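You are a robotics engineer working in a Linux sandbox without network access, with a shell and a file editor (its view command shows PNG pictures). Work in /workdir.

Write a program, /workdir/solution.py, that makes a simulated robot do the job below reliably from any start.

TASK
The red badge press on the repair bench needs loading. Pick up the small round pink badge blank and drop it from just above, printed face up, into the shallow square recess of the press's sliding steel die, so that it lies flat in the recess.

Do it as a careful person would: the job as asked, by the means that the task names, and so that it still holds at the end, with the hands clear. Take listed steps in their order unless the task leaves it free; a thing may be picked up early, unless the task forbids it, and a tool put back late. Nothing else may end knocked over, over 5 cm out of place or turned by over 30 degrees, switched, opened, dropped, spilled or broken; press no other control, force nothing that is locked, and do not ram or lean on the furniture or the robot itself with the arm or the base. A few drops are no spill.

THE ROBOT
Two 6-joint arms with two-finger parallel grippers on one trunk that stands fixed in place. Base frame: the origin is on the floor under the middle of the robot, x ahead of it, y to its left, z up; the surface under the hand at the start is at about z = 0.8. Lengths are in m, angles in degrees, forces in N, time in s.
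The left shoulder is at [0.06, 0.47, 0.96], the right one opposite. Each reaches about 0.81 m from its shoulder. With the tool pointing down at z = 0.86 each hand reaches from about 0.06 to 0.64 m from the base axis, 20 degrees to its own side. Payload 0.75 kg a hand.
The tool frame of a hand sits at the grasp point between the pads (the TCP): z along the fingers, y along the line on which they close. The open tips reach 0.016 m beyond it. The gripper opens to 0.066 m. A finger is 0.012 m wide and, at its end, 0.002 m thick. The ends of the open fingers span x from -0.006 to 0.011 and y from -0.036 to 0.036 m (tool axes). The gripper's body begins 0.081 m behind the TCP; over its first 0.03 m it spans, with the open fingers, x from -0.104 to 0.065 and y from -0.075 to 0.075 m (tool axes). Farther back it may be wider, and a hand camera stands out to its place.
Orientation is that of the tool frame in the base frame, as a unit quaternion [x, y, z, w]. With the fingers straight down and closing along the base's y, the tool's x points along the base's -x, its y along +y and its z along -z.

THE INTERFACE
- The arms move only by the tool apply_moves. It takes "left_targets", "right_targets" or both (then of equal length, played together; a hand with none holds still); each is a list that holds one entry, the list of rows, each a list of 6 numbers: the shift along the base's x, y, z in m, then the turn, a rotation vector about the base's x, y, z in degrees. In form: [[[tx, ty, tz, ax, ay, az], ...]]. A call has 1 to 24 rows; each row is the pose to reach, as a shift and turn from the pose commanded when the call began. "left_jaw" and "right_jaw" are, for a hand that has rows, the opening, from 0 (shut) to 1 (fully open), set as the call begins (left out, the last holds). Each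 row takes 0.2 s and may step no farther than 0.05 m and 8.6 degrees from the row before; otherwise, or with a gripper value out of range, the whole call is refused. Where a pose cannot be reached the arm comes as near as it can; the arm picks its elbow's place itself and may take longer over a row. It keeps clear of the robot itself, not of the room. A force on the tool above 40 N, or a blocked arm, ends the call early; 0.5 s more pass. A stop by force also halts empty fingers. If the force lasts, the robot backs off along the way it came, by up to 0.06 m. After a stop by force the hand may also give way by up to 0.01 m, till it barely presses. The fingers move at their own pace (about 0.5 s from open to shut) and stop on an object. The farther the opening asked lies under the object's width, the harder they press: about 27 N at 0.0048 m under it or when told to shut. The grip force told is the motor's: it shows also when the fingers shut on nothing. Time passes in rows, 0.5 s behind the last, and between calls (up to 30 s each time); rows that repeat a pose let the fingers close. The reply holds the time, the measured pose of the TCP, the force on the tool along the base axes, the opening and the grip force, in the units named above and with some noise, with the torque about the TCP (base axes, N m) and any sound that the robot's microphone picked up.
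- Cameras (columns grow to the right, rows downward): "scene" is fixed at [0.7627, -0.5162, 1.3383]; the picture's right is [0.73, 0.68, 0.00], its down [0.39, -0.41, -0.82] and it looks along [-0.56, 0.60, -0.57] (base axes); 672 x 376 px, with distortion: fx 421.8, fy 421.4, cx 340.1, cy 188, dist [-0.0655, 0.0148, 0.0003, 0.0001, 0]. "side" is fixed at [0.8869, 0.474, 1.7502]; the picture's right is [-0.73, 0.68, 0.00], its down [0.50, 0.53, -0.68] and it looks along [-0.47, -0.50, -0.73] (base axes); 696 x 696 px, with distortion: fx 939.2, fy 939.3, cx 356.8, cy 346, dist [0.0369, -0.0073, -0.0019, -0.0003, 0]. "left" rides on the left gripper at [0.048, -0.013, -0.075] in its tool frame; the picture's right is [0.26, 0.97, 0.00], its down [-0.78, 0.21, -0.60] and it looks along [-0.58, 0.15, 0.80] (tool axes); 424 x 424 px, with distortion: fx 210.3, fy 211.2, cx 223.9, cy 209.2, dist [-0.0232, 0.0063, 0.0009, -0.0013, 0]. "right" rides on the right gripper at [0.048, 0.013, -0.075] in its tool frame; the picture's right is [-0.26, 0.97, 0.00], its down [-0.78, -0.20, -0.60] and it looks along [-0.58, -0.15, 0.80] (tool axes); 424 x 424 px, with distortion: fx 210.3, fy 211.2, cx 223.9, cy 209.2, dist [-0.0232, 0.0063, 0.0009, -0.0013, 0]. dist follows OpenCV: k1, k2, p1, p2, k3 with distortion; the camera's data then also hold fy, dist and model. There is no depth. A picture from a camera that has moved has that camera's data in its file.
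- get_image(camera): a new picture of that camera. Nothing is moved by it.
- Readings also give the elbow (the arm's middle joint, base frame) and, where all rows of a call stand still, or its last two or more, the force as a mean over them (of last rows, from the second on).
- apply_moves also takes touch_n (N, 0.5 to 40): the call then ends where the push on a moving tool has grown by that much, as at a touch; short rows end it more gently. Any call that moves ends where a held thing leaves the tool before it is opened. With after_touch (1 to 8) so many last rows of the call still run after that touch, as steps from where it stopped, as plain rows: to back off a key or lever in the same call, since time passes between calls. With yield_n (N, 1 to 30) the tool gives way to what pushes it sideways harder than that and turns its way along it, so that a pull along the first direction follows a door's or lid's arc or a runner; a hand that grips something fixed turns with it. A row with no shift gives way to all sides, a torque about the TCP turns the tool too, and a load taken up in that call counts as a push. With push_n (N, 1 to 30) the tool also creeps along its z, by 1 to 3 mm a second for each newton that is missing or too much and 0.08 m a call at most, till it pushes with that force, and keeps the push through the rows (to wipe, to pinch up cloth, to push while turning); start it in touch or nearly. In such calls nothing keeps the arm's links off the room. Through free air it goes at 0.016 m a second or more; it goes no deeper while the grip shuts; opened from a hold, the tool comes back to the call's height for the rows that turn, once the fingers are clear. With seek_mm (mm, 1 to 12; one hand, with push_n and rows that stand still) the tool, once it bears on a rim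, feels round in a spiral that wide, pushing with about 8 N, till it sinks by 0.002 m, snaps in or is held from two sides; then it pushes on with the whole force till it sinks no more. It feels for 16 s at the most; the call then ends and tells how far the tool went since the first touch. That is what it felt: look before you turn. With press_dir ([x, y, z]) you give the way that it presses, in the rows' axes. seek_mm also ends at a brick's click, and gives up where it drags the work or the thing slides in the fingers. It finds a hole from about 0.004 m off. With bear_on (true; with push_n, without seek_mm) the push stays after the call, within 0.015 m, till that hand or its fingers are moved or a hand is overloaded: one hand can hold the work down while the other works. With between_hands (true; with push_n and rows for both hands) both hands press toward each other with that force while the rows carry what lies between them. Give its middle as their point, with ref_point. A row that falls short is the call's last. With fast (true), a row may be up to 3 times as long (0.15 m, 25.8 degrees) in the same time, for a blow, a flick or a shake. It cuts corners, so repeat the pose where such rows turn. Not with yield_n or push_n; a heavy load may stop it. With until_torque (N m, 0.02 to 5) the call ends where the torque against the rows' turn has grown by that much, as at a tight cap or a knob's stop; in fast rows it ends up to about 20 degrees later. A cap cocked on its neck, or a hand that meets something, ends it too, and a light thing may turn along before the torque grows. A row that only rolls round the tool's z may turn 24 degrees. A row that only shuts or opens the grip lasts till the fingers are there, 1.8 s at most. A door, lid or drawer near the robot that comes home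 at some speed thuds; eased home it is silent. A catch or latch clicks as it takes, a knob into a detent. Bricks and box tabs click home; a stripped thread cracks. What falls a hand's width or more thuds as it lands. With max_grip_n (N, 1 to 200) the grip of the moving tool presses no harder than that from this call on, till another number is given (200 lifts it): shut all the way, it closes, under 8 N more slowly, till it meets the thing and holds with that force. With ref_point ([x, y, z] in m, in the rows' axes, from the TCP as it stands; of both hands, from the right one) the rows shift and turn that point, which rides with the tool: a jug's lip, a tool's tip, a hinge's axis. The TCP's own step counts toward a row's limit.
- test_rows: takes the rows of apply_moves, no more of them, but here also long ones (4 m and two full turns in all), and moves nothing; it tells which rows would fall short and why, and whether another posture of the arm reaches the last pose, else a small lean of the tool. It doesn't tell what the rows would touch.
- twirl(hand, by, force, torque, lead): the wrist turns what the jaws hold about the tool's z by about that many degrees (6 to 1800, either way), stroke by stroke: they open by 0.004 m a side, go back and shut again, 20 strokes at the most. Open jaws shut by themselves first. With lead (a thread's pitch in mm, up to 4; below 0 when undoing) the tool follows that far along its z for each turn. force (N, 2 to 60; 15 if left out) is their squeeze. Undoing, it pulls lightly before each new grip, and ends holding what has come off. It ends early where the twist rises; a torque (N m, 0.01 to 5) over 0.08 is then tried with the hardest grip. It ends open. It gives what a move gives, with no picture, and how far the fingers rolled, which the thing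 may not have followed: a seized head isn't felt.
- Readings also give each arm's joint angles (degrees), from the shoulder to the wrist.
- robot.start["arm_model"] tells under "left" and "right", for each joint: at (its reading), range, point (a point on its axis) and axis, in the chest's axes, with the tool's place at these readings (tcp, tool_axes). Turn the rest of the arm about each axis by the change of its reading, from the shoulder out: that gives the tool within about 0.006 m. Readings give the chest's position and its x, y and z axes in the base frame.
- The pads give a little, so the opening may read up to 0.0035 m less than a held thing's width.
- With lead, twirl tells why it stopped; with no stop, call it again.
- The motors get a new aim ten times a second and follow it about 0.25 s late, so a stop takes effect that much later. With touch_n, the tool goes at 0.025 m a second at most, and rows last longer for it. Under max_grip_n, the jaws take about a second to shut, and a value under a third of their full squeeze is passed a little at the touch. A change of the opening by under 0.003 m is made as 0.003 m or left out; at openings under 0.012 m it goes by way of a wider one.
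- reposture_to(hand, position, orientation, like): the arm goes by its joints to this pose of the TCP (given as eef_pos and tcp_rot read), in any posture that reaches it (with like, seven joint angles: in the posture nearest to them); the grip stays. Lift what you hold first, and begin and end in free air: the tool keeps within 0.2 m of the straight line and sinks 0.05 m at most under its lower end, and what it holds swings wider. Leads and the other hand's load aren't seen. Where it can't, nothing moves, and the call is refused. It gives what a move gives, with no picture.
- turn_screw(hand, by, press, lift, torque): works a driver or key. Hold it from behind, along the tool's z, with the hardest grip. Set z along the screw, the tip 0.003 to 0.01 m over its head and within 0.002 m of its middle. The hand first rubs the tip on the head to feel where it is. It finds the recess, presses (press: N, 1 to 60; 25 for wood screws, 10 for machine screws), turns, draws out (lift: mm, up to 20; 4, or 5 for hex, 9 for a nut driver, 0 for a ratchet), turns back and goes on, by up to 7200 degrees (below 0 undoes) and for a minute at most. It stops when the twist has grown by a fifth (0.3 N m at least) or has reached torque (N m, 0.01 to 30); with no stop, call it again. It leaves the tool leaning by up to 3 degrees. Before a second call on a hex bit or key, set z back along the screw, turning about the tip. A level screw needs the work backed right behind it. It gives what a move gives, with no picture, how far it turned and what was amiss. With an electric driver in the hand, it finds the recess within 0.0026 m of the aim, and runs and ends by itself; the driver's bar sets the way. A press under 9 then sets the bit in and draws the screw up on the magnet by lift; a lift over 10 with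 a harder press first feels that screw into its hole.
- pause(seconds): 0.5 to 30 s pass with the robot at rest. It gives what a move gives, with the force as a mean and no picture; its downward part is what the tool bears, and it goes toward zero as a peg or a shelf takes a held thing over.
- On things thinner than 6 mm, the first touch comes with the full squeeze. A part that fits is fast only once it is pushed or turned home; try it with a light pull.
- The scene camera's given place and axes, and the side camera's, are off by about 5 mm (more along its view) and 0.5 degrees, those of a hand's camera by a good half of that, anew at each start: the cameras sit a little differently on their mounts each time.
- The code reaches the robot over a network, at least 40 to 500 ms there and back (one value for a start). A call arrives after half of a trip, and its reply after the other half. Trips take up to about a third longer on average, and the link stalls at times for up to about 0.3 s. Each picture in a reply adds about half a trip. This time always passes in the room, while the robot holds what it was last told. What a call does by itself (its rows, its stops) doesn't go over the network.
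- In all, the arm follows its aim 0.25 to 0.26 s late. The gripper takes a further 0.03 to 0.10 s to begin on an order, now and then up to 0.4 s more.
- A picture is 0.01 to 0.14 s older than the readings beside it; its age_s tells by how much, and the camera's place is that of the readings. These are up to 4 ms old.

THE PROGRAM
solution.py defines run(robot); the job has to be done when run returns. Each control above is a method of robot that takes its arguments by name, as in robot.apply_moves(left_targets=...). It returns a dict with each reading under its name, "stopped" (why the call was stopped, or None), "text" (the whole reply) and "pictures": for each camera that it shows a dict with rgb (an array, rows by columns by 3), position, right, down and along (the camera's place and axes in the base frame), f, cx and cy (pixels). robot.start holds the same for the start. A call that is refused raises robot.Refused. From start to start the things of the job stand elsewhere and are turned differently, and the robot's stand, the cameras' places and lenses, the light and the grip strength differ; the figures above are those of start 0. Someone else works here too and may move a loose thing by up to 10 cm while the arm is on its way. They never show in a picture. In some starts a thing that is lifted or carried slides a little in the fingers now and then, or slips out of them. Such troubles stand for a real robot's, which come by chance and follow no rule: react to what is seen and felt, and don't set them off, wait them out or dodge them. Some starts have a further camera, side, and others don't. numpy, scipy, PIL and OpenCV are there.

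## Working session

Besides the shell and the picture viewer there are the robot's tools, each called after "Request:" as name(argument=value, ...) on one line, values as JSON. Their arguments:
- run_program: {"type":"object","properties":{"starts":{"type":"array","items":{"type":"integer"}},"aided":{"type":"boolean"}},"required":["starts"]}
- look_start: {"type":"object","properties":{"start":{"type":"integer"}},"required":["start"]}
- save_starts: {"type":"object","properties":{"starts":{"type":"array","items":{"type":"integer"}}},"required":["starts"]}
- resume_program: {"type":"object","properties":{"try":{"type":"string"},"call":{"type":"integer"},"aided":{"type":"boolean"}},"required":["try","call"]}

Start 0 reads:
time: 0.0
left_eef_pos: [0.3341, 0.1103, 0.9924]
left_tcp_rot: [0.004, 1.0, 0.004, -0.005]
left_force: [0.8, -0.4, -0.5]
left_moment: [-0.01, 0.01, 0.0]
left_gripper_width: 0.0659
left_grip_force: 0.0
left_joint angles: [52.6, 19.6, 0.0, 76.3, 0.2, 84.9, 52.1]
left_elbow: [0.1551, 0.3462, 1.2228]
right_eef_pos: [0.3141, -0.1641, 1.0988]
right_tcp_rot: [0.0, 1.0, -0.004, -0.004]
right_force: [0.3, 0.5, 0.3]
right_moment: [-0.08, 0.02, -0.01]
right_gripper_width: 0.0659
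right_grip_force: 0.0
right_joint angles: [50.3, 8.8, 0.0, 71.5, 0.0, 100.5, 50.2]
right_elbow: [0.127, -0.3899, 1.2469]
chest position: [-0.0, -0.0, 0.96]
chest axes: [[1.0, -0.0002, 0.0], [0.0002, 1.0, 0.0], [0.0, 0.0, 1.0]]
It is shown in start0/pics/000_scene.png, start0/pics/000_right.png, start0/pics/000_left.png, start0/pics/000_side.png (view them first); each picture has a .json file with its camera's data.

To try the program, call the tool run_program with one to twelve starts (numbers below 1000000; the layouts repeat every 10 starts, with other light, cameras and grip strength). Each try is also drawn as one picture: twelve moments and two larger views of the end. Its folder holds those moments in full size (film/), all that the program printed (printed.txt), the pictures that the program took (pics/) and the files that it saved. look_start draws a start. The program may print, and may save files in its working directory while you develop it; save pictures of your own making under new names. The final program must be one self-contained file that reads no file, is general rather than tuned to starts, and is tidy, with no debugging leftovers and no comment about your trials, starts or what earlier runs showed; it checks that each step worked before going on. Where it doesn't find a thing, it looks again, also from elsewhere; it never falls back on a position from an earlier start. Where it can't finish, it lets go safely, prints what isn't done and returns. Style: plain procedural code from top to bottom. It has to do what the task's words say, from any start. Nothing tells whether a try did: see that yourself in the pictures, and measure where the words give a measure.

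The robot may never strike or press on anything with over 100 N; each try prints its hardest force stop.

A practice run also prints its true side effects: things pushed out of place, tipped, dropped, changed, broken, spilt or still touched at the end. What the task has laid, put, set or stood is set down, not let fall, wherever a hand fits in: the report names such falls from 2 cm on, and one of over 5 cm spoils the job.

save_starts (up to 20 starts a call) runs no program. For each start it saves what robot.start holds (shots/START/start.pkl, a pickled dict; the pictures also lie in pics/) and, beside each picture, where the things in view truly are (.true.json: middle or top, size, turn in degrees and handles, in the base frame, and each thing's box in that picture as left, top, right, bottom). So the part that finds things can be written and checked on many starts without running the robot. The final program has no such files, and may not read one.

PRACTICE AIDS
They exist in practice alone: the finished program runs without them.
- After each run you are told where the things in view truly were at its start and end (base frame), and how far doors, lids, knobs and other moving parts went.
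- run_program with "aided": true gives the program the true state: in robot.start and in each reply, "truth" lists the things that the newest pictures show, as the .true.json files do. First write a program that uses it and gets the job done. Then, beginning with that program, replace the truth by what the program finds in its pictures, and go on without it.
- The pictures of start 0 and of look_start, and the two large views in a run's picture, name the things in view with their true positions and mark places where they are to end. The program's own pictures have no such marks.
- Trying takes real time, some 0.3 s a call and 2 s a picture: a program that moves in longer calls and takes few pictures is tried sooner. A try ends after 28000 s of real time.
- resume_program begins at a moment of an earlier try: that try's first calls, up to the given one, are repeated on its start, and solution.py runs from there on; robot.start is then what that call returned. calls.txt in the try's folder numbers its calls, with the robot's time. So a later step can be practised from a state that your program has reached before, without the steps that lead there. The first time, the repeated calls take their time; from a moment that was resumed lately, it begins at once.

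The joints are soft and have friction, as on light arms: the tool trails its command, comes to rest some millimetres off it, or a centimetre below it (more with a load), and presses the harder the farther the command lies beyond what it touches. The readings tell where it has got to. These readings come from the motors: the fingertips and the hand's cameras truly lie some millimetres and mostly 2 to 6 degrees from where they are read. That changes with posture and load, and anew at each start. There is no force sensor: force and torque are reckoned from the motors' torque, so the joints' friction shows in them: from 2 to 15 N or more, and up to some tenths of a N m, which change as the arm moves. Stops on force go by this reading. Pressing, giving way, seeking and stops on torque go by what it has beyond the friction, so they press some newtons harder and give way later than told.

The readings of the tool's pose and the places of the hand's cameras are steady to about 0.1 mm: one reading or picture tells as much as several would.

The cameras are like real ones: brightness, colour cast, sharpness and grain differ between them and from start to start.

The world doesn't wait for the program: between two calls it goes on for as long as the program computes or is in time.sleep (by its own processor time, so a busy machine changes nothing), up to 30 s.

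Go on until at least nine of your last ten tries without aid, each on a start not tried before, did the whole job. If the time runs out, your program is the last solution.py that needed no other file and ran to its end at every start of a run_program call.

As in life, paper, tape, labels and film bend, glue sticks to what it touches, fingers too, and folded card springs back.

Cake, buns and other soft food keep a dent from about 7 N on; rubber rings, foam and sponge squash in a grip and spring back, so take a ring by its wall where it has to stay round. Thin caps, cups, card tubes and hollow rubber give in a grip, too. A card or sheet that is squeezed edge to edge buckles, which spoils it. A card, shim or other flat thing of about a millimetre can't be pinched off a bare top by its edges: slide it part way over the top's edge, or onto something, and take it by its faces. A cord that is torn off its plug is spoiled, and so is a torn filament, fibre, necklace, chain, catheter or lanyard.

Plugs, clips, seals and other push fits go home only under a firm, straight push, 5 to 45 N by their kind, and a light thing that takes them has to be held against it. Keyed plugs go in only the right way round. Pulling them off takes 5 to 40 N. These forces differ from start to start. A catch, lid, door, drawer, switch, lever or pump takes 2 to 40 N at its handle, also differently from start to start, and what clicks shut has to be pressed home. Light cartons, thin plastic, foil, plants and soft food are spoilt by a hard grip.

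```bash
cd /workdir; ls -laR . | head -50; cat start0/pics/*.json; nproc; python3 -c "import cv2, scipy, numpy; print(cv2.__version__, scipy.__version__, numpy.__version__)"
```

```text
.:
total 16
drwxr-xr-x  4 agent agent 4096 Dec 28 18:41 .
drwxr-xr-x 22 root  root  4096 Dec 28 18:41 ..
drwxr-xr-x  2 agent agent 4096 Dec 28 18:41 pics
drwxr-xr-x  3 agent agent 4096 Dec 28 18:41 start0

./pics:
total 8
drwxr-xr-x 2 agent agent 4096 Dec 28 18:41 .
drwxr-xr-x 4 agent agent 4096 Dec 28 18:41 ..

./start0:
total 12
drwxr-xr-x 3 agent agent 4096 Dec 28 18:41 .
drwxr-xr-x 4 agent agent 4096 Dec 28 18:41 ..
drwxr-xr-x 2 agent agent 4096 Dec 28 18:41 pics

./start0/pics:
total 1596
drwxr-xr-x 2 agent agent   4096 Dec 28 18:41 .
drwxr-xr-x 3 agent agent   4096 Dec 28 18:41 ..
-rw-r--r-- 1 agent agent    277 Jan  1  1970 000_left.json
-rw-r--r-- 1 agent agent 235351 Jan  1  1970 000_left.png
-rw-r--r-- 1 agent agent    280 Jan  1  1970 000_right.json
-rw-r--r-- 1 agent agent 224296 Jan  1  1970 000_right.png
-rw-r--r-- 1 agent agent    275 Jan  1  1970 000_scene.json
-rw-r--r-- 1 agent agent 384817 Jan  1  1970 000_scene.png
-rw-r--r-- 1 agent agent    277 Jan  1  1970 000_side.json
-rw-r--r-- 1 agent agent 761627 Jan  1  1970 000_side.png
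{"position": [0.2861, 0.0981, 1.0674], "right": [-0.2465, 0.9691, 0.0111], "down": [0.7839, 0.1926, 0.5903], "along": [0.5699, 0.1542, -0.8071], "f": 210.3, "cx": 223.9, "cy": 209.2, "fy": 211.2, "dist": [-0.0232, 0.0063, 0.0009, -0.0013, 0], "model": "radial", "age_s": 0.084}{"position": [0.2661, -0.1505, 1.1734], "right": [0.2568, 0.9663, -0.0115], "down": [0.7801, -0.2003, 0.5926], "along": [0.5705, -0.1611, -0.8053], "f": 210.3, "cx": 223.9, "cy": 209.2, "fy": 211.2, "dist": [-0.0232, 0.0063, 0.0009, -0.0013, 0], "model": "radial", "age_s": 0.089}{"position": [0.7627, -0.5162, 1.3383], "right": [0.7317, 0.6816, 0.0], "down": [0.3857, -0.4141, -0.8245], "along": [-0.562, 0.6033, -0.5659], "f": 421.8, "cx": 340.1, "cy": 188.0, "fy": 421.4, "dist": [-0.0655, 0.0148, 0.0003, 0.0001, 0], "model": "radial", "age_s": 0.078}{"position": [0.8869, 0.474, 1.7502], "right": [-0.7304, 0.6831, 0.0], "down": [0.4999, 0.5345, -0.6815], "along": [-0.4655, -0.4978, -0.7318], "f": 939.2, "cx": 356.8, "cy": 346.0, "fy": 939.3, "dist": [0.0369, -0.0073, -0.0019, -0.0003, 0], "model": "radial", "age_s": 0.096}2
4.12.0 1.16.1 2.3.5
```

View /workdir/start0/pics/000_scene.png

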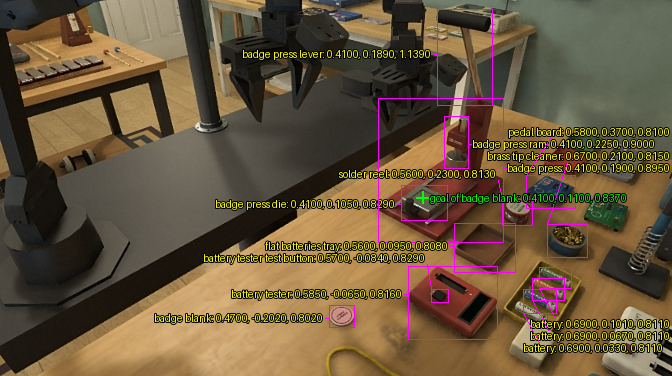

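View /workdir/start0/pics/000_side.png

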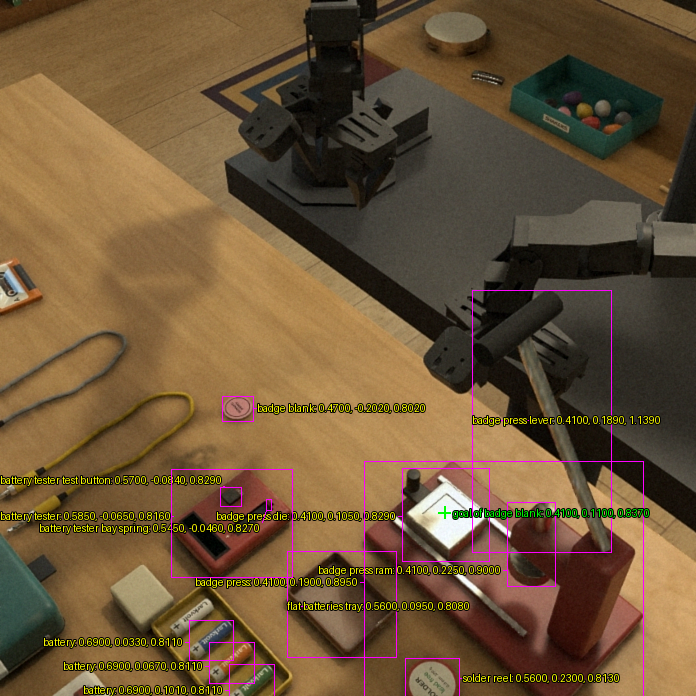

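View /workdir/start0/pics/000_left.png

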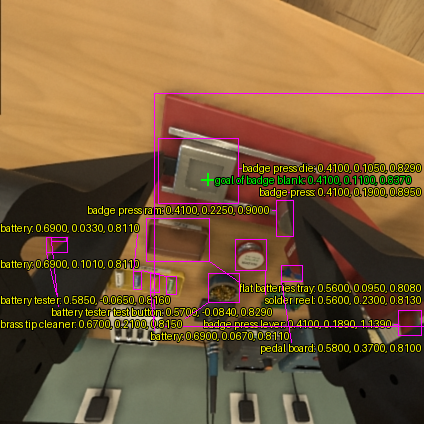

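View /workdir/start0/pics/000_right.png

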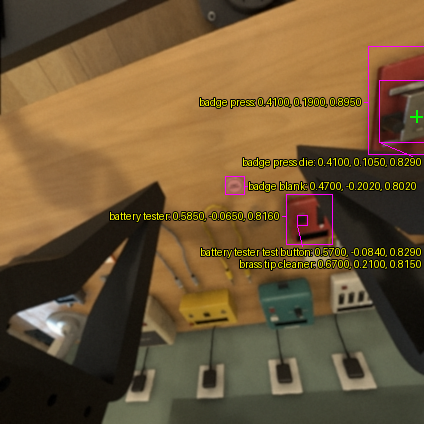

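Request:
save_starts(starts=[0,1,2,3,4,5,6,7,8,9,10,11,12,13,14,15,16,17,18,19])

```text
shots/0: start.pkl, pics/000_scene.true.json, pics/000_right.true.json, pics/000_left.true.json, pics/000_side.true.json
shots/1: start.pkl, pics/000_scene.true.json, pics/000_right.true.json, pics/000_left.true.json, pics/000_side.true.json
shots/2: start.pkl, pics/000_scene.true.json, pics/000_right.true.json, pics/000_left.true.json, pics/000_side.true.json
shots/3: start.pkl, pics/000_scene.true.json, pics/000_right.true.json, pics/000_left.true.json, pics/000_side.true.json
shots/4: start.pkl, pics/000_scene.true.json, pics/000_right.true.json, pics/000_left.true.json, pics/000_side.true.json
shots/5: start.pkl, pics/000_scene.true.json, pics/000_right.true.json, pics/000_left.true.json, pics/000_side.true.json
shots/6: start.pkl, pics/000_scene.true.json, pics/000_right.true.json, pics/000_left.true.json, pics/000_side.true.json
shots/7: start.pkl, pics/000_scene.true.json, pics/000_right.true.json, pics/000_left.true.json, pics/000_side.true.json
shots/8: start.pkl, pics/000_scene.true.json, pics/000_right.true.json, pics/000_left.true.json, pics/000_side.true.json
shots/9: start.pkl, pics/000_scene.true.json, pics/000_right.true.json, pics/000_left.true.json, pics/000_side.true.json
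shots/10: start.pkl, pics/000_scene.true.json, pics/000_right.true.json, pics/000_left.true.json, pics/000_side.true.json
shots/11: start.pkl, pics/000_scene.true.json, pics/000_right.true.json, pics/000_left.true.json, pics/000_side.true.json
shots/12: start.pkl, pics/000_scene.true.json, pics/000_right.true.json, pics/000_left.true.json, pics/000_side.true.json
shots/13: start.pkl, pics/000_scene.true.json, pics/000_right.true.json, pics/000_left.true.json, pics/000_side.true.json
shots/14: start.pkl, pics/000_scene.true.json, pics/000_right.true.json, pics/000_left.true.json, pics/000_side.true.json
shots/15: start.pkl, pics/000_scene.true.json, pics/000_right.true.json, pics/000_left.true.json, pics/000_side.true.json
shots/16: start.pkl, pics/000_scene.true.json, pics/000_right.true.json, pics/000_left.true.json, pics/000_side.true.json
shots/17: start.pkl, pics/000_scene.true.json, pics/000_right.true.json, pics/000_left.true.json, pics/000_side.true.json
shots/18: start.pkl, pics/000_scene.true.json, pics/000_right.true.json, pics/000_left.true.json, pics/000_side.true.json
shots/19: start.pkl, pics/000_scene.true.json, pics/000_right.true.json, pics/000_left.true.json, pics/000_side.true.json
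```

```bash
cd /workdir; ls shots/0 shots/0/pics; cat shots/0/pics/000_scene.true.json; python3 -c "
import pickle
d=pickle.load(open('shots/0/start.pkl','rb'))
for k,v in d.items():
    if k=='pictures':
        for c,p in v.items(): print(c,{a:(b if a!='rgb' else b.shape) for a,b in p.items()})
    else: print(k,v)
"
```

```text
shots/0:
pics
start.pkl

shots/0/pics:
000_left.json
000_left.png
000_left.true.json
000_right.json
000_right.png
000_right.true.json
000_scene.json
000_scene.png
000_scene.true.json
000_side.json
000_side.png
000_side.true.json
{"time_s": 0.0, "things": [{"name": "badge blank", "centre": [0.47, -0.202, 0.802], "size": [0.039, 0.039, 0.004], "yaw": 85.0, "tilt": 0, "foot_top_z": [0.8, 0.804], "box": [329, 305, 354, 327]}, {"name": "badge press die cup", "top": [0.41, 0.11, 0.837], "size": [0.041, 0.041], "yaw": 0.0}, {"name": "badge press ram", "centre": [0.41, 0.225, 0.9], "moves": "slides", "axis": [0.0, 0.0, -1.0], "now": 0.0, "shut_open": [0.0, 0.029], "box": [444, 116, 468, 168]}, {"name": "badge press die", "centre": [0.41, 0.105, 0.829], "handles": [[0.41, 0.055, 0.852]], "moves": "slides", "axis": [0.0, 1.0, 0.0], "now": 0.0, "shut_open": [0.0, 0.115], "box": [401, 185, 447, 220]}, {"name": "badge press lever", "centre": [0.41, 0.189, 1.139], "handles": [[0.41, 0.16, 1.18]], "moves": "turns", "axis": [1.0, 0.0, 0.0], "pivot": [0.41, 0.292, 0.99], "now": -0.0, "shut_open": [0.0, 55.0], "box": [437, 9, 492, 105]}, {"name": "badge press", "centre": [0.41, 0.19, 0.895], "size": [0.15, 0.28, 0.19], "yaw": 0.0, "tilt": 0, "foot_top_z": [0.8, 0.99], "box": [378, 98, 503, 242]}, {"name": "flat batteries tray", "centre": [0.56, 0.095, 0.808], "size": [0.1, 0.075, 0.016], "yaw": -90.0, "tilt": 0, "foot_top_z": [0.8, 0.816], "box": [454, 223, 515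, 272]}, {"name": "battery tester bay spring", "centre": [0.545, -0.046, 0.827], "moves": "slides", "axis": [-1.0, 0.0, 0.0], "now": -0.0, "shut_open": [0.0, 0.003]}, {"name": "solder reel", "centre": [0.56, 0.23, 0.813], "size": [0.054, 0.054, 0.026], "yaw": -90.0, "tilt": 0, "foot_top_z": [0.8, 0.826], "box": [502, 199, 532, 225]}, {"name": "battery tester test button", "centre": [0.57, -0.084, 0.829], "handles": [[0.57, -0.084, 0.832]], "moves": "slides", "axis": [0.0, 0.0, -1.0], "now": -0.0, "shut_open": [0.0, 0.002], "box": [431, 289, 448, 302]}, {"name": "battery tester", "centre": [0.585, -0.065, 0.816], "size": [0.085, 0.115, 0.031], "yaw": -90.0, "tilt": 0, "foot_top_z": [0.8, 0.831], "box": [408, 266, 497, 339]}, {"name": "brass tip cleaner", "centre": [0.67, 0.21, 0.815], "size": [0.064, 0.064, 0.03], "yaw": -90.0, "tilt": 0, "foot_top_z": [0.8, 0.83], "box": [547, 224, 587, 257]}, {"name": "battery", "centre": [0.69, 0.101, 0.811], "size": [0.014, 0.014, 0.05], "yaw": -90.0, "tilt": 90, "foot_top_z": [0.804, 0.817], "box": [539, 267, 571, 288]}, {"name": "battery", "centre": [0.69, 0.067, 0.811], "size": [0.014, 0.014, 0.05], "yaw": -90.0, "tilt": 90, "foot_top_z": [0.804, 0.817], "box": [532, 278, 564, 300]}, {"name": "pedal board", "centre": [0.58, 0.37, 0.81], "size": [0.1, 0.07, 0.021], "yaw": -95.0, "tilt": 0, "foot_top_z": [0.8, 0.821], "box": [526, 175, 575, 208]}, {"name": "battery", "centre": [0.69, 0.033, 0.811], "size": [0.014, 0.014, 0.05], "yaw": -90.0, "tilt": 90, "foot_top_z": [0.804, 0.817], "box": [523, 289, 556, 313]}]}stopped None
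text time: 0.0
left_eef_pos: [0.3341, 0.1103, 0.9924]
left_tcp_rot: [0.004, 1.0, 0.004, -0.005]
left_force: [0.8, -0.4, -0.5]
left_moment: [-0.01, 0.01, 0.0]
left_gripper_width: 0.0659
left_grip_force: 0.0
left_joint angles: [52.6, 19.6, 0.0, 76.3, 0.2, 84.9, 52.1]
left_elbow: [0.1551, 0.3462, 1.2228]
right_eef_pos: [0.3141, -0.1641, 1.0988]
right_tcp_rot: [0.0, 1.0, -0.004, -0.004]
right_force: [0.3, 0.5, 0.3]
right_moment: [-0.08, 0.02, -0.01]
right_gripper_width: 0.0659
right_grip_force: 0.0
right_joint angles: [50.3, 8.8, 0.0, 71.5, 0.0, 100.5, 50.2]
right_elbow: [0.127, -0.3899, 1.2469]
chest position: [-0.0, -0.0, 0.96]
chest axes: [[1.0, -0.0002, 0.0], [0.0002, 1.0, 0.0], [0.0, 0.0, 1.0]]
time 0.0
left_eef_pos [0.3341, 0.1103, 0.9924]
left_tcp_rot [0.004, 1.0, 0.004, -0.005]
left_force [0.8, -0.4, -0.5]
left_moment [-0.01, 0.01, 0.0]
left_gripper_width 0.0659
left_grip_force 0.0
left_joint angles [52.6, 19.6, 0.0, 76.3, 0.2, 84.9, 52.1]
left_elbow [0.1551, 0.3462, 1.2228]
right_eef_pos [0.3141, -0.1641, 1.0988]
right_tcp_rot [0.0, 1.0, -0.004, -0.004]
right_force [0.3, 0.5, 0.3]
right_moment [-0.08, 0.02, -0.01]
right_gripper_width 0.0659
right_grip_force 0.0
right_joint angles [50.3, 8.8, 0.0, 71.5, 0.0, 100.5, 50.2]
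right_elbow [0.127, -0.3899, 1.2469]
chest position [-0.0, -0.0, 0.96]
chest axes [[1.0, -0.0002, 0.0], [0.0002, 1.0, 0.0], [0.0, 0.0, 1.0]]
scene {'position': array([ 0.7627, -0.5162,  1.3383]), 'right': array([0.7317, 0.6816, 0.    ]), 'down': array([ 0.3857, -0.4141, -0.8245]), 'along': array([-0.562 ,  0.6033, -0.5659]), 'f': 421.8, 'cx': 340.1, 'cy': 188.0, 'fy': 421.4, 'dist': array([-0.0655,  0.0148,  0.0003,  0.0001,  0.    ]), 'model': 'radial', 'age_s': 0.078, 'rgb': (376, 672, 3)}
right {'position': array([ 0.2661, -0.1505,  1.1734]), 'right': array([ 0.2568,  0.9663, -0.0115]), 'down': array([ 0.7801, -0.2003,  0.5926]), 'along': array([ 0.5705, -0.1611, -0.8053]), 'f': 210.3, 'cx': 223.9, 'cy': 209.2, 'fy': 211.2, 'dist': array([-0.0232,  0.0063,  0.0009, -0.0013,  0.    ]), 'model': 'radial', 'age_s': 0.089, 'rgb': (424, 424, 3)}
left {'position': array([0.2861, 0.0981, 1.0674]), 'right': array([-0.2465,  0.9691,  0.0111]), 'down': array([0.7839, 0.1926, 0.5903]), 'along': array([ 0.5699,  0.1542, -0.8071]), 'f': 210.3, 'cx': 223.9, 'cy': 209.2, 'fy': 211.2, 'dist': array([-0.0232,  0.0063,  0.0009, -0.0013,  0.    ]), 'model': 'radial', 'age_s': 0.084, 'rgb': (424, 424, 3)}
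side {'position': array([0.8869, 0.474 , 1.7502]), 'right': array([-0.7304,  0.6831,  0.    ]), 'down': array([ 0.4999,  0.5345, -0.6815]), 'along': array([-0.4655, -0.4978, -0.7318]), 'f': 939.2, 'cx': 356.8, 'cy': 346.0, 'fy': 939.3, 'dist': array([ 0.0369, -0.0073, -0.0019, -0.0003,  0.    ]), 'model': 'radial', 'age_s': 0.096, 'rgb': (696, 696, 3)}
arm_model {'left': {'at': [52.64, 19.56, 0.0, 76.28, 0.17, 84.94, 52.12], 'range': [[-175.0, 175.0], [-104.0, 70.0], [0.0, 0.0], [2.0, 178.0], [-175.0, 175.0], [-105.0, 126.0], [-175.0, 175.0]], 'point': [[0.06, 0.47, -0.048], [0.06, 0.47, 0.0], [0.06, 0.47, 0.0], [0.155, 0.3456, 0.2627], [0.2757, 0.1874, 0.2424], [0.3361, 0.1084, 0.2322], [0.335, 0.1093, 0.1275]], 'axis': [[0.0, 0.0, -1.0], [0.7948, 0.6069, 0.0], [0.0, 0.0, 0.0], [0.7948, 0.6069, 0.0], [-0.6037, 0.7907, 0.1018], [0.7946, 0.6071, -0.0029], [0.0107, -0.0092, 0.9999]], 'slides': [False, False, False, False, False, False, False], 'tcp': [0.3341, 0.1102, 0.0325], 'tool_axes': [[-0.9999, 0.0079, 0.0099], [0.008, 0.9999, 0.0091], [-0.0099, 0.0092, -0.9999]]}, 'right': {'at': [50.32, 8.75, 0.0, 71.46, 0.01, 100.48, 50.24], 'range': [[-175.0, 175.0], [-104.0, 70.0], [0.0, 0.0], [2.0, 178.0], [-175.0, 175.0], [-105.0, 126.0], [-175.0, 175.0]], 'point': [[0.06, -0.47, -0.048], [0.06, -0.47, 0.0], [0.06, -0.47, 0.0], [0.1267, -0.3896, 0.2874], [0.2526, -0.2379, 0.3214], [0.3155, -0.1621, 0.3384], [0.3147, -0.163, 0.2337]], 'axis': [[0.0, 0.0, 1.0], [-0.7696, 0.6385, 0.0], [0.0, 0.0, 0.0], [-0.7696, 0.6385, 0.0], [0.6292, 0.7584, 0.17], [-0.7696, 0.6385, 0.0002], [-0.0079, -0.0093, -0.9999]], 'slides': [False, False, False, False, False, False, False], 'tcp': [0.314, -0.1639, 0.1387], 'tool_axes': [[-1.0, -0.0006, 0.0071], [-0.0007, 1.0, -0.0093], [-0.0071, -0.0093, -0.9999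]]}}
```

```bash
cd /workdir; python3 -c "
import pickle, json, glob
import numpy as np
np.set_printoptions(precision=3,suppress=True)
for s in range(20):
    d=pickle.load(open(f'shots/{s}/start.pkl','rb'))
    T={}
    for f in glob.glob(f'shots/{s}/pics/*.true.json'):
        for t in json.load(open(f))['things']: T.setdefault(t['name'],t)
    b=T.get('badge blank');c=T.get('badge press die cup');p=T.get('badge press');dd=T.get('badge press die')
    print(s,list(d['pictures']), 'blank',b and (b['centre'],b['size'],b['yaw'],b['tilt']),'cup',c and (c['top'],c['size'],c['yaw']),'press',p['centre'],p['yaw'],dd['now'])
    print('    L',d['left_eef_pos'],'R',d['right_eef_pos'],d['chest position'],d['pictures']['scene']['position'], [ (k,v['rgb'].shape[:2],v['f']) for k,v in d['pictures'].items()], d['arm_model']['left']['point'][1])
"
python3 -c "
import cv2,numpy as np,pickle
for nm,rng in (('a',range(0,6)),('b',range(6,12))):
    ims=[]
    for s in rng:
        im=pickle.load(open(f'/workdir/shots/{s}/start.pkl','rb'))['pictures']['scene']['rgb'][:,:,::-1]
        c=np.zeros((400,700,3),np.uint8); h,w=im.shape[:2]; im=cv2.resize(im,None,fx=min(700/w,400/h),fy=min(700/w,400/h)); c[:im.shape[0],:im.shape[1]]=im[:400,:700]; ims.append(c)
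    cv2.imwrite(f'/workdir/m_{nm}.png',np.vstack([np.hstack(ims[i:i+2]) for i in range(0,6,2)]))
"
```

```text
0 ['scene', 'right', 'left', 'side'] blank ([0.47, -0.202, 0.802], [0.039, 0.039, 0.004], 85.0, 0) cup ([0.41, 0.11, 0.837], [0.041, 0.041], 0.0) press [0.41, 0.19, 0.895] 0.0 0.0
    L [0.3341, 0.1103, 0.9924] R [0.3141, -0.1641, 1.0988] [-0.0, -0.0, 0.96] [ 0.763 -0.516  1.338] [('scene', (376, 672), 421.8), ('right', (424, 424), 210.3), ('left', (424, 424), 210.3), ('side', (696, 696), 939.2)] [0.06, 0.47, 0.0]
1 ['scene', 'right', 'left', 'side'] blank ([0.352, -0.094, 0.802], [0.039, 0.039, 0.004], -146.0, 0) cup ([0.41, 0.11, 0.837], [0.041, 0.041], 0.0) press [0.41, 0.19, 0.895] 0.0 0.0
    L [0.2616, 0.1229, 1.0219] R [0.3349, -0.1153, 0.9934] [0.0002, -0.0001, 0.9601] [-0.168  0.422  1.309] [('scene', (376, 672), 483.8), ('right', (424, 424), 210.3), ('left', (424, 424), 210.3), ('side', (696, 696), 939.2)] [0.06, 0.47, 0.0]
2 ['scene', 'right', 'left', 'side'] blank ([0.489, -0.161, 0.802], [0.039, 0.039, 0.004], -28.0, 0) cup ([0.41, 0.11, 0.837], [0.041, 0.041], 0.0) press [0.41, 0.19, 0.895] 0.0 0.0
    L [0.3407, 0.0881, 0.9919] R [0.3238, -0.1423, 1.0508] [-0.0, -0.0, 0.9597] [ 0.706 -0.405  1.485] [('scene', (376, 672), 400.2), ('right', (424, 424), 210.3), ('left', (424, 424), 210.3), ('side', (696, 696), 939.2)] [0.06, 0.47, 0.0]
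3 ['scene', 'right', 'left', 'side'] blank ([0.419, -0.006, 0.802], [0.039, 0.039, 0.004], 175.0, 0) cup ([0.41, 0.11, 0.837], [0.041, 0.041], 0.0) press [0.41, 0.19, 0.895] 0.0 0.0
    L [0.2479, 0.1507, 0.9937] R [0.3357, -0.1138, 1.0345] [-0.0001, 0.0001, 0.9601] [0.799 0.227 1.366] [('scene', (376, 672), 483.8), ('right', (424, 424), 210.3), ('left', (424, 424), 210.3), ('side', (696, 696), 939.2)] [0.06, 0.47, 0.0]
4 ['scene', 'right', 'left', 'side'] blank ([0.51, -0.015, 0.802], [0.039, 0.039, 0.004], -116.0, 0) cup ([0.46, 0.11, 0.837], [0.041, 0.041], 0.0) press [0.46, 0.19, 0.895] 0.0 0.0
    L [0.305, 0.1807, 1.0217] R [0.3364, -0.1095, 1.0482] [0.0001, -0.0002, 0.9599] [ 0.674 -0.239  1.528] [('scene', (376, 672), 464.3), ('right', (424, 424), 210.3), ('left', (424, 424), 210.3), ('side', (696, 696), 939.2)] [0.06, 0.47, 0.0]
5 ['scene', 'right', 'left', 'side'] blank ([0.307, -0.093, 0.802], [0.039, 0.039, 0.004], 93.0, 0) cup ([0.41, 0.11, 0.837], [0.041, 0.041], 0.0) press [0.41, 0.19, 0.895] 0.0 0.0
    L [0.3245, 0.1382, 1.0241] R [0.3769, -0.181, 0.9931] [-0.0001, -0.0, 0.96] [-0.093 -0.395  1.475] [('scene', (376, 672), 483.8), ('right', (424, 424), 210.3), ('left', (424, 424), 210.3), ('side', (696, 696), 939.2)] [0.06, 0.47, 0.0]
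6 ['scene', 'right', 'left', 'side'] blank ([0.371, -0.101, 0.802], [0.039, 0.039, 0.004], -2.0, 0) cup ([0.41, 0.11, 0.837], [0.041, 0.041], 0.0) press [0.41, 0.19, 0.895] 0.0 0.0
    L [0.2634, 0.1208, 1.0648] R [0.3173, -0.1577, 1.0644] [0.0, 0.0001, 0.96] [0.514 0.316 1.533] [('scene', (376, 672), 483.8), ('right', (424, 424), 210.3), ('left', (424, 424), 210.3), ('side', (696, 696), 932.8)] [0.06, 0.47, 0.0]
7 ['scene', 'right', 'left', 'side'] blank ([0.394, 0.029, 0.802], [0.039, 0.039, 0.004], 73.0, 0) cup ([0.41, 0.16, 0.837], [0.041, 0.041], 0.0) press [0.41, 0.24, 0.895] 0.0 0.0
    L [0.2805, 0.2162, 1.1206] R [0.348, -0.0633, 0.9909] [0.0001, 0.0001, 0.96] [-0.125  0.48   1.306] [('scene', (376, 672), 483.8), ('right', (424, 424), 210.3), ('left', (424, 424), 210.3), ('side', (696, 696), 939.2)] [0.06, 0.47, 0.0]
8 ['scene', 'right', 'left', 'side'] blank ([0.407, -0.06, 0.802], [0.039, 0.039, 0.004], -91.0, 0) cup ([0.41, 0.16, 0.837], [0.041, 0.041], 0.0) press [0.41, 0.24, 0.895] 0.0 0.0
    L [0.3054, 0.1773, 1.0158] R [0.335, -0.1145, 0.9932] [0.0, 0.0001, 0.96] [0.601 0.501 1.369] [('scene', (376, 672), 483.8), ('right', (424, 424), 210.3), ('left', (424, 424), 210.3), ('side', (696, 696), 871.7)] [0.06, 0.47, 0.0]
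9 ['scene', 'right', 'left', 'side'] blank ([0.503, -0.177, 0.802], [0.039, 0.039, 0.004], -148.0, 0) cup ([0.46, 0.06, 0.837], [0.041, 0.041], 0.0) press [0.46, 0.14, 0.895] 0.0 0.0
    L [0.3368, 0.1082, 0.9917] R [0.379, -0.1773, 0.9932] [-0.0001, -0.0, 0.9601] [ 0.921 -0.244  1.397] [('scene', (376, 672), 437.9), ('right', (424, 424), 210.3), ('left', (424, 424), 210.3), ('side', (696, 696), 902.0)] [0.06, 0.47, 0.0]
10 ['scene', 'right', 'left', 'side'] blank ([0.47, -0.202, 0.802], [0.039, 0.039, 0.004], 85.0, 0) cup ([0.41, 0.11, 0.837], [0.041, 0.041], 0.0) press [0.41, 0.19, 0.895] 0.0 0.0
    L [0.3424, 0.0897, 1.0383] R [0.3118, -0.1673, 1.0676] [0.0001, 0.0001, 0.96] [0.679 0.316 1.514] [('scene', (376, 672), 483.8), ('right', (424, 424), 210.3), ('left', (424, 424), 210.3), ('side', (696, 696), 744.8)] [0.06, 0.47, 0.0]
11 ['scene', 'right', 'left', 'side'] blank ([0.352, -0.094, 0.802], [0.039, 0.039, 0.004], -146.0, 0) cup ([0.41, 0.11, 0.837], [0.041, 0.041], 0.0) press [0.41, 0.19, 0.895] 0.0 0.0
    L [0.2582, 0.1311, 0.993] R [0.2722, -0.1012, 1.0737] [-0.0001, 0.0001, 0.9601] [ 0.824 -0.198  1.326] [('scene', (376, 672), 483.8), ('right', (424, 424), 210.3), ('left', (424, 424), 210.3), ('side', (696, 696), 939.2)] [0.06, 0.47, 0.0]
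12 ['scene', 'right', 'left', 'side'] blank ([0.489, -0.161, 0.802], [0.039, 0.039, 0.004], -28.0, 0) cup ([0.41, 0.11, 0.837], [0.041, 0.041], 0.0) press [0.41, 0.19, 0.895] 0.0 0.0
    L [0.27, 0.1045, 1.0686] R [0.3271, -0.1339, 0.9933] [-0.0002, 0.0001, 0.9599] [0.83  0.581 1.723] [('scene', (376, 672), 483.8), ('right', (424, 424), 210.3), ('left', (424, 424), 210.3), ('side', (696, 696), 939.2)] [0.06, 0.47, 0.0]
13 ['scene', 'right', 'left', 'side'] blank ([0.419, -0.006, 0.802], [0.039, 0.039, 0.004], 175.0, 0) cup ([0.41, 0.11, 0.837], [0.041, 0.041], 0.0) press [0.41, 0.19, 0.895] 0.0 0.0
    L [0.3585, 0.2153, 1.0514] R [0.33, -0.1289, 0.9923] [-0.0001, -0.0, 0.96] [ 0.727 -0.281  1.38 ] [('scene', (376, 672), 482.1), ('right', (424, 424), 210.3), ('left', (424, 424), 210.3), ('side', (696, 696), 939.2)] [0.06, 0.47, 0.0]
14 ['scene', 'right', 'left', 'side'] blank ([0.51, -0.015, 0.802], [0.039, 0.039, 0.004], -116.0, 0) cup ([0.46, 0.11, 0.837], [0.041, 0.041], 0.0) press [0.46, 0.19, 0.895] 0.0 0.0
    L [0.3464, 0.2346, 1.0207] R [0.333, -0.1192, 1.037] [0.0001, -0.0, 0.9602] [0.792 0.046 1.53 ] [('scene', (376, 672), 483.8), ('right', (424, 424), 210.3), ('left', (424, 424), 210.3), ('side', (696, 696), 939.2)] [0.06, 0.47, 0.0]
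15 ['scene', 'right', 'left', 'side'] blank ([0.307, -0.093, 0.802], [0.039, 0.039, 0.004], 93.0, 0) cup ([0.411, 0.11, 0.837], [0.041, 0.041], 0.0) press [0.411, 0.19, 0.895] 0.0 0.0
    L [0.3213, 0.1463, 0.9933] R [0.321, -0.1488, 1.0356] [-0.0, 0.0, 0.96] [0.833 0.038 1.358] [('scene', (376, 672), 483.8), ('right', (424, 424), 210.3), ('left', (424, 424), 210.3), ('side', (696, 696), 939.2)] [0.06, 0.47, 0.0]
16 ['scene', 'right', 'left', 'side'] blank ([0.371, -0.101, 0.802], [0.039, 0.039, 0.004], -2.0, 0) cup ([0.41, 0.11, 0.837], [0.041, 0.041], 0.0) press [0.41, 0.19, 0.895] 0.0 0.0
    L [0.3279, 0.1269, 0.9934] R [0.2605, -0.1276, 1.1012] [-0.0001, -0.0001, 0.96] [ 0.674 -0.296  1.446] [('scene', (376, 672), 462.8), ('right', (424, 424), 210.3), ('left', (424, 424), 210.3), ('side', (696, 696), 931.1)] [0.06, 0.47, 0.0]
17 ['scene', 'right', 'left', 'side'] blank ([0.394, 0.029, 0.802], [0.039, 0.039, 0.004], 73.0, 0) cup ([0.41, 0.16, 0.837], [0.041, 0.041], 0.0) press [0.41, 0.24, 0.895] 0.0 0.0
    L [0.355, 0.3188, 1.096] R [0.2863, -0.0453, 1.0384] [-0.0001, -0.0, 0.9601] [0.771 0.256 1.458] [('scene', (376, 672), 483.8), ('right', (424, 424), 210.3), ('left', (424, 424), 210.3), ('side', (696, 696), 812.5)] [0.06, 0.47, 0.0]
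18 ['scene', 'right', 'left', 'side'] blank ([0.407, -0.06, 0.802], [0.039, 0.039, 0.004], -91.0, 0) cup ([0.41, 0.16, 0.837], [0.041, 0.041], 0.0) press [0.41, 0.24, 0.895] 0.0 0.0
    L [0.29, 0.2049, 1.1025] R [0.3422, -0.092, 1.0162] [0.0001, -0.0001, 0.96] [ 0.72  -0.381  1.31 ] [('scene', (376, 672), 459.3), ('right', (424, 424), 210.3), ('left', (424, 424), 210.3), ('side', (696, 696), 939.2)] [0.06, 0.47, 0.0]
19 ['scene', 'right', 'left', 'side'] blank ([0.503, -0.177, 0.802], [0.039, 0.039, 0.004], -148.0, 0) cup ([0.46, 0.06, 0.837], [0.041, 0.041], 0.0) press [0.46, 0.14, 0.895] 0.0 0.0
    L [0.3464, 0.0735, 0.9915] R [0.3524, -0.2259, 1.0351] [-0.0001, 0.0, 0.9601] [0.747 0.291 1.459] [('scene', (376, 672), 483.8), ('right', (424, 424), 210.3), ('left', (424, 424), 210.3), ('side', (696, 696), 867.2)] [0.06, 0.47, 0.0]
```

View /workdir/m_a.png

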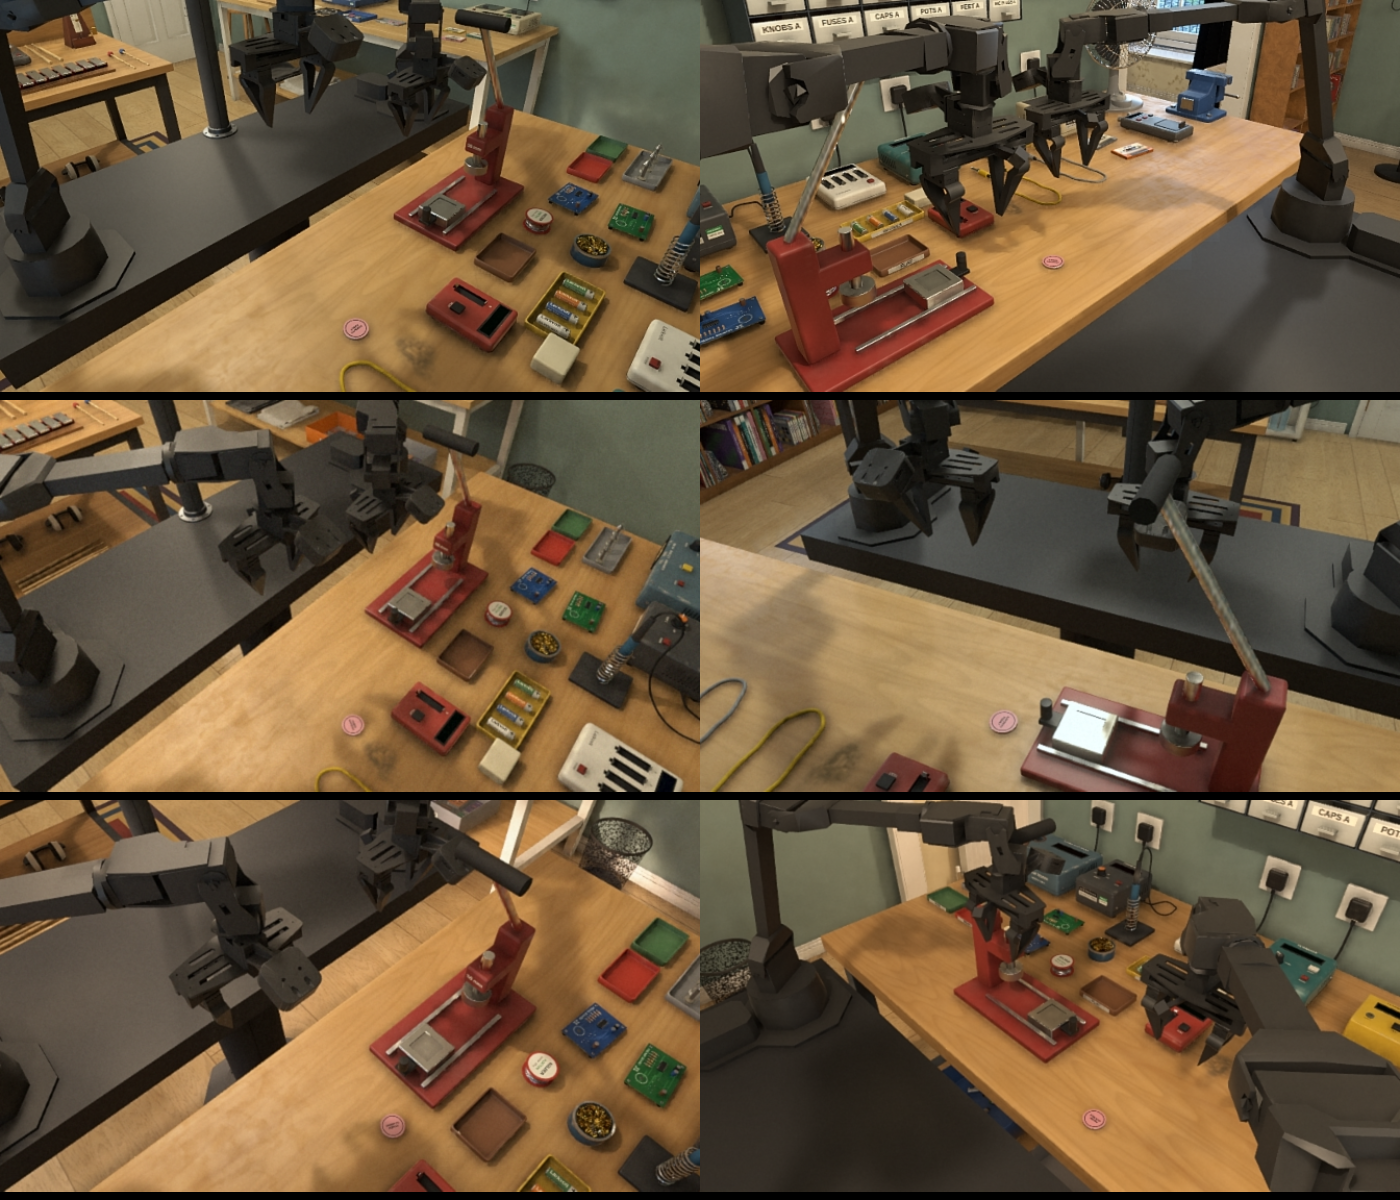

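View /workdir/m_b.png

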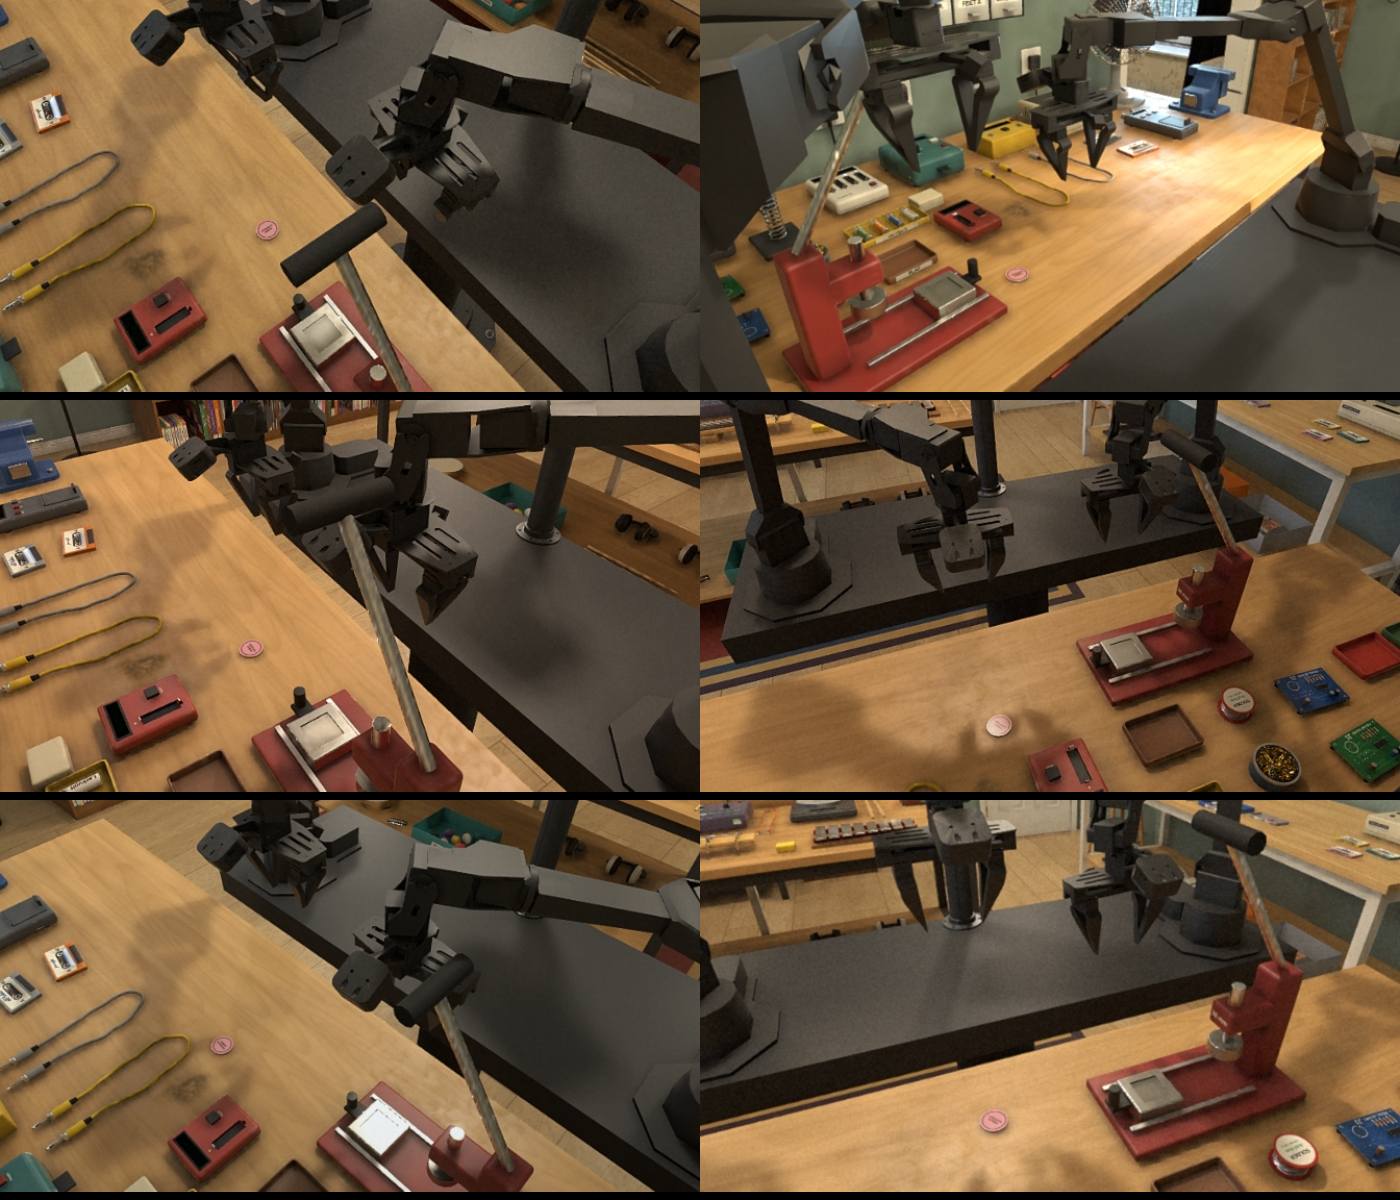

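```bash
cd /workdir; cat > util.py <<'E'
import pickle, json, glob, cv2, numpy as np
np.set_printoptions(precision=4,suppress=True,linewidth=160)
def load(s):
    d=pickle.load(open(f'/workdir/shots/{s}/start.pkl','rb'))
    T={}
    for f in glob.glob(f'/workdir/shots/{s}/pics/*.true.json'):
        for t in json.load(open(f))['things']: T.setdefault(t['name'],t)
    return d,T
def proj(p,P):
    P=np.atleast_2d(np.asarray(P,float))-np.asarray(p['position'])
    R=np.array([p['right'],p['down'],p['along']],float)
    q=P@R.T
    x,y=q[:,0]/q[:,2],q[:,1]/q[:,2]
    k1,k2,p1,p2,k3=p.get('dist',[0]*5)
    r2=x*x+y*y; g=1+k1*r2+k2*r2*r2+k3*r2**3
    xd=x*g+2*p1*x*y+p2*(r2+2*x*x); yd=y*g+p1*(r2+2*y*y)+2*p2*x*y
    return np.c_[p['f']*xd+p['cx'],p.get('fy',p['f'])*yd+p['cy']]
def crop(im,c,h,out):
    M=np.array([[out/(2*h),0,out/2-c[0]*out/(2*h)],[0,out/(2*h),out/2-c[1]*out/(2*h)]])
    return cv2.warpAffine(im,M,(out,out),flags=cv2.INTER_CUBIC)
def grid(ims,n):
    ims=list(ims)
    while len(ims)%n: ims.append(np.zeros_like(ims[0]))
    return np.vstack([np.hstack(ims[i:i+n]) for i in range(0,len(ims),n)])
def save(name,rgb): cv2.imwrite(name,np.ascontiguousarray(rgb[:,:,::-1]))
E
python3 -c "
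from util import *
ims=[]
for s in range(10):
    d,T=load(s)
    for c in ('side','left'):
        p=d['pictures'][c]
        ims.append(crop(p['rgb'],proj(p,T['badge press die cup']['top'])[0],60,300))
save('m_a.png',grid(ims,4))
ims=[]
for s in range(10):
    d,T=load(s)
    for c in ('side','right'):
        p=d['pictures'][c]
        ims.append(crop(p['rgb'],proj(p,T['badge blank']['centre'])[0],30,300))
save('m_b.png',grid(ims,4))
"
```

```text
(no output)
```

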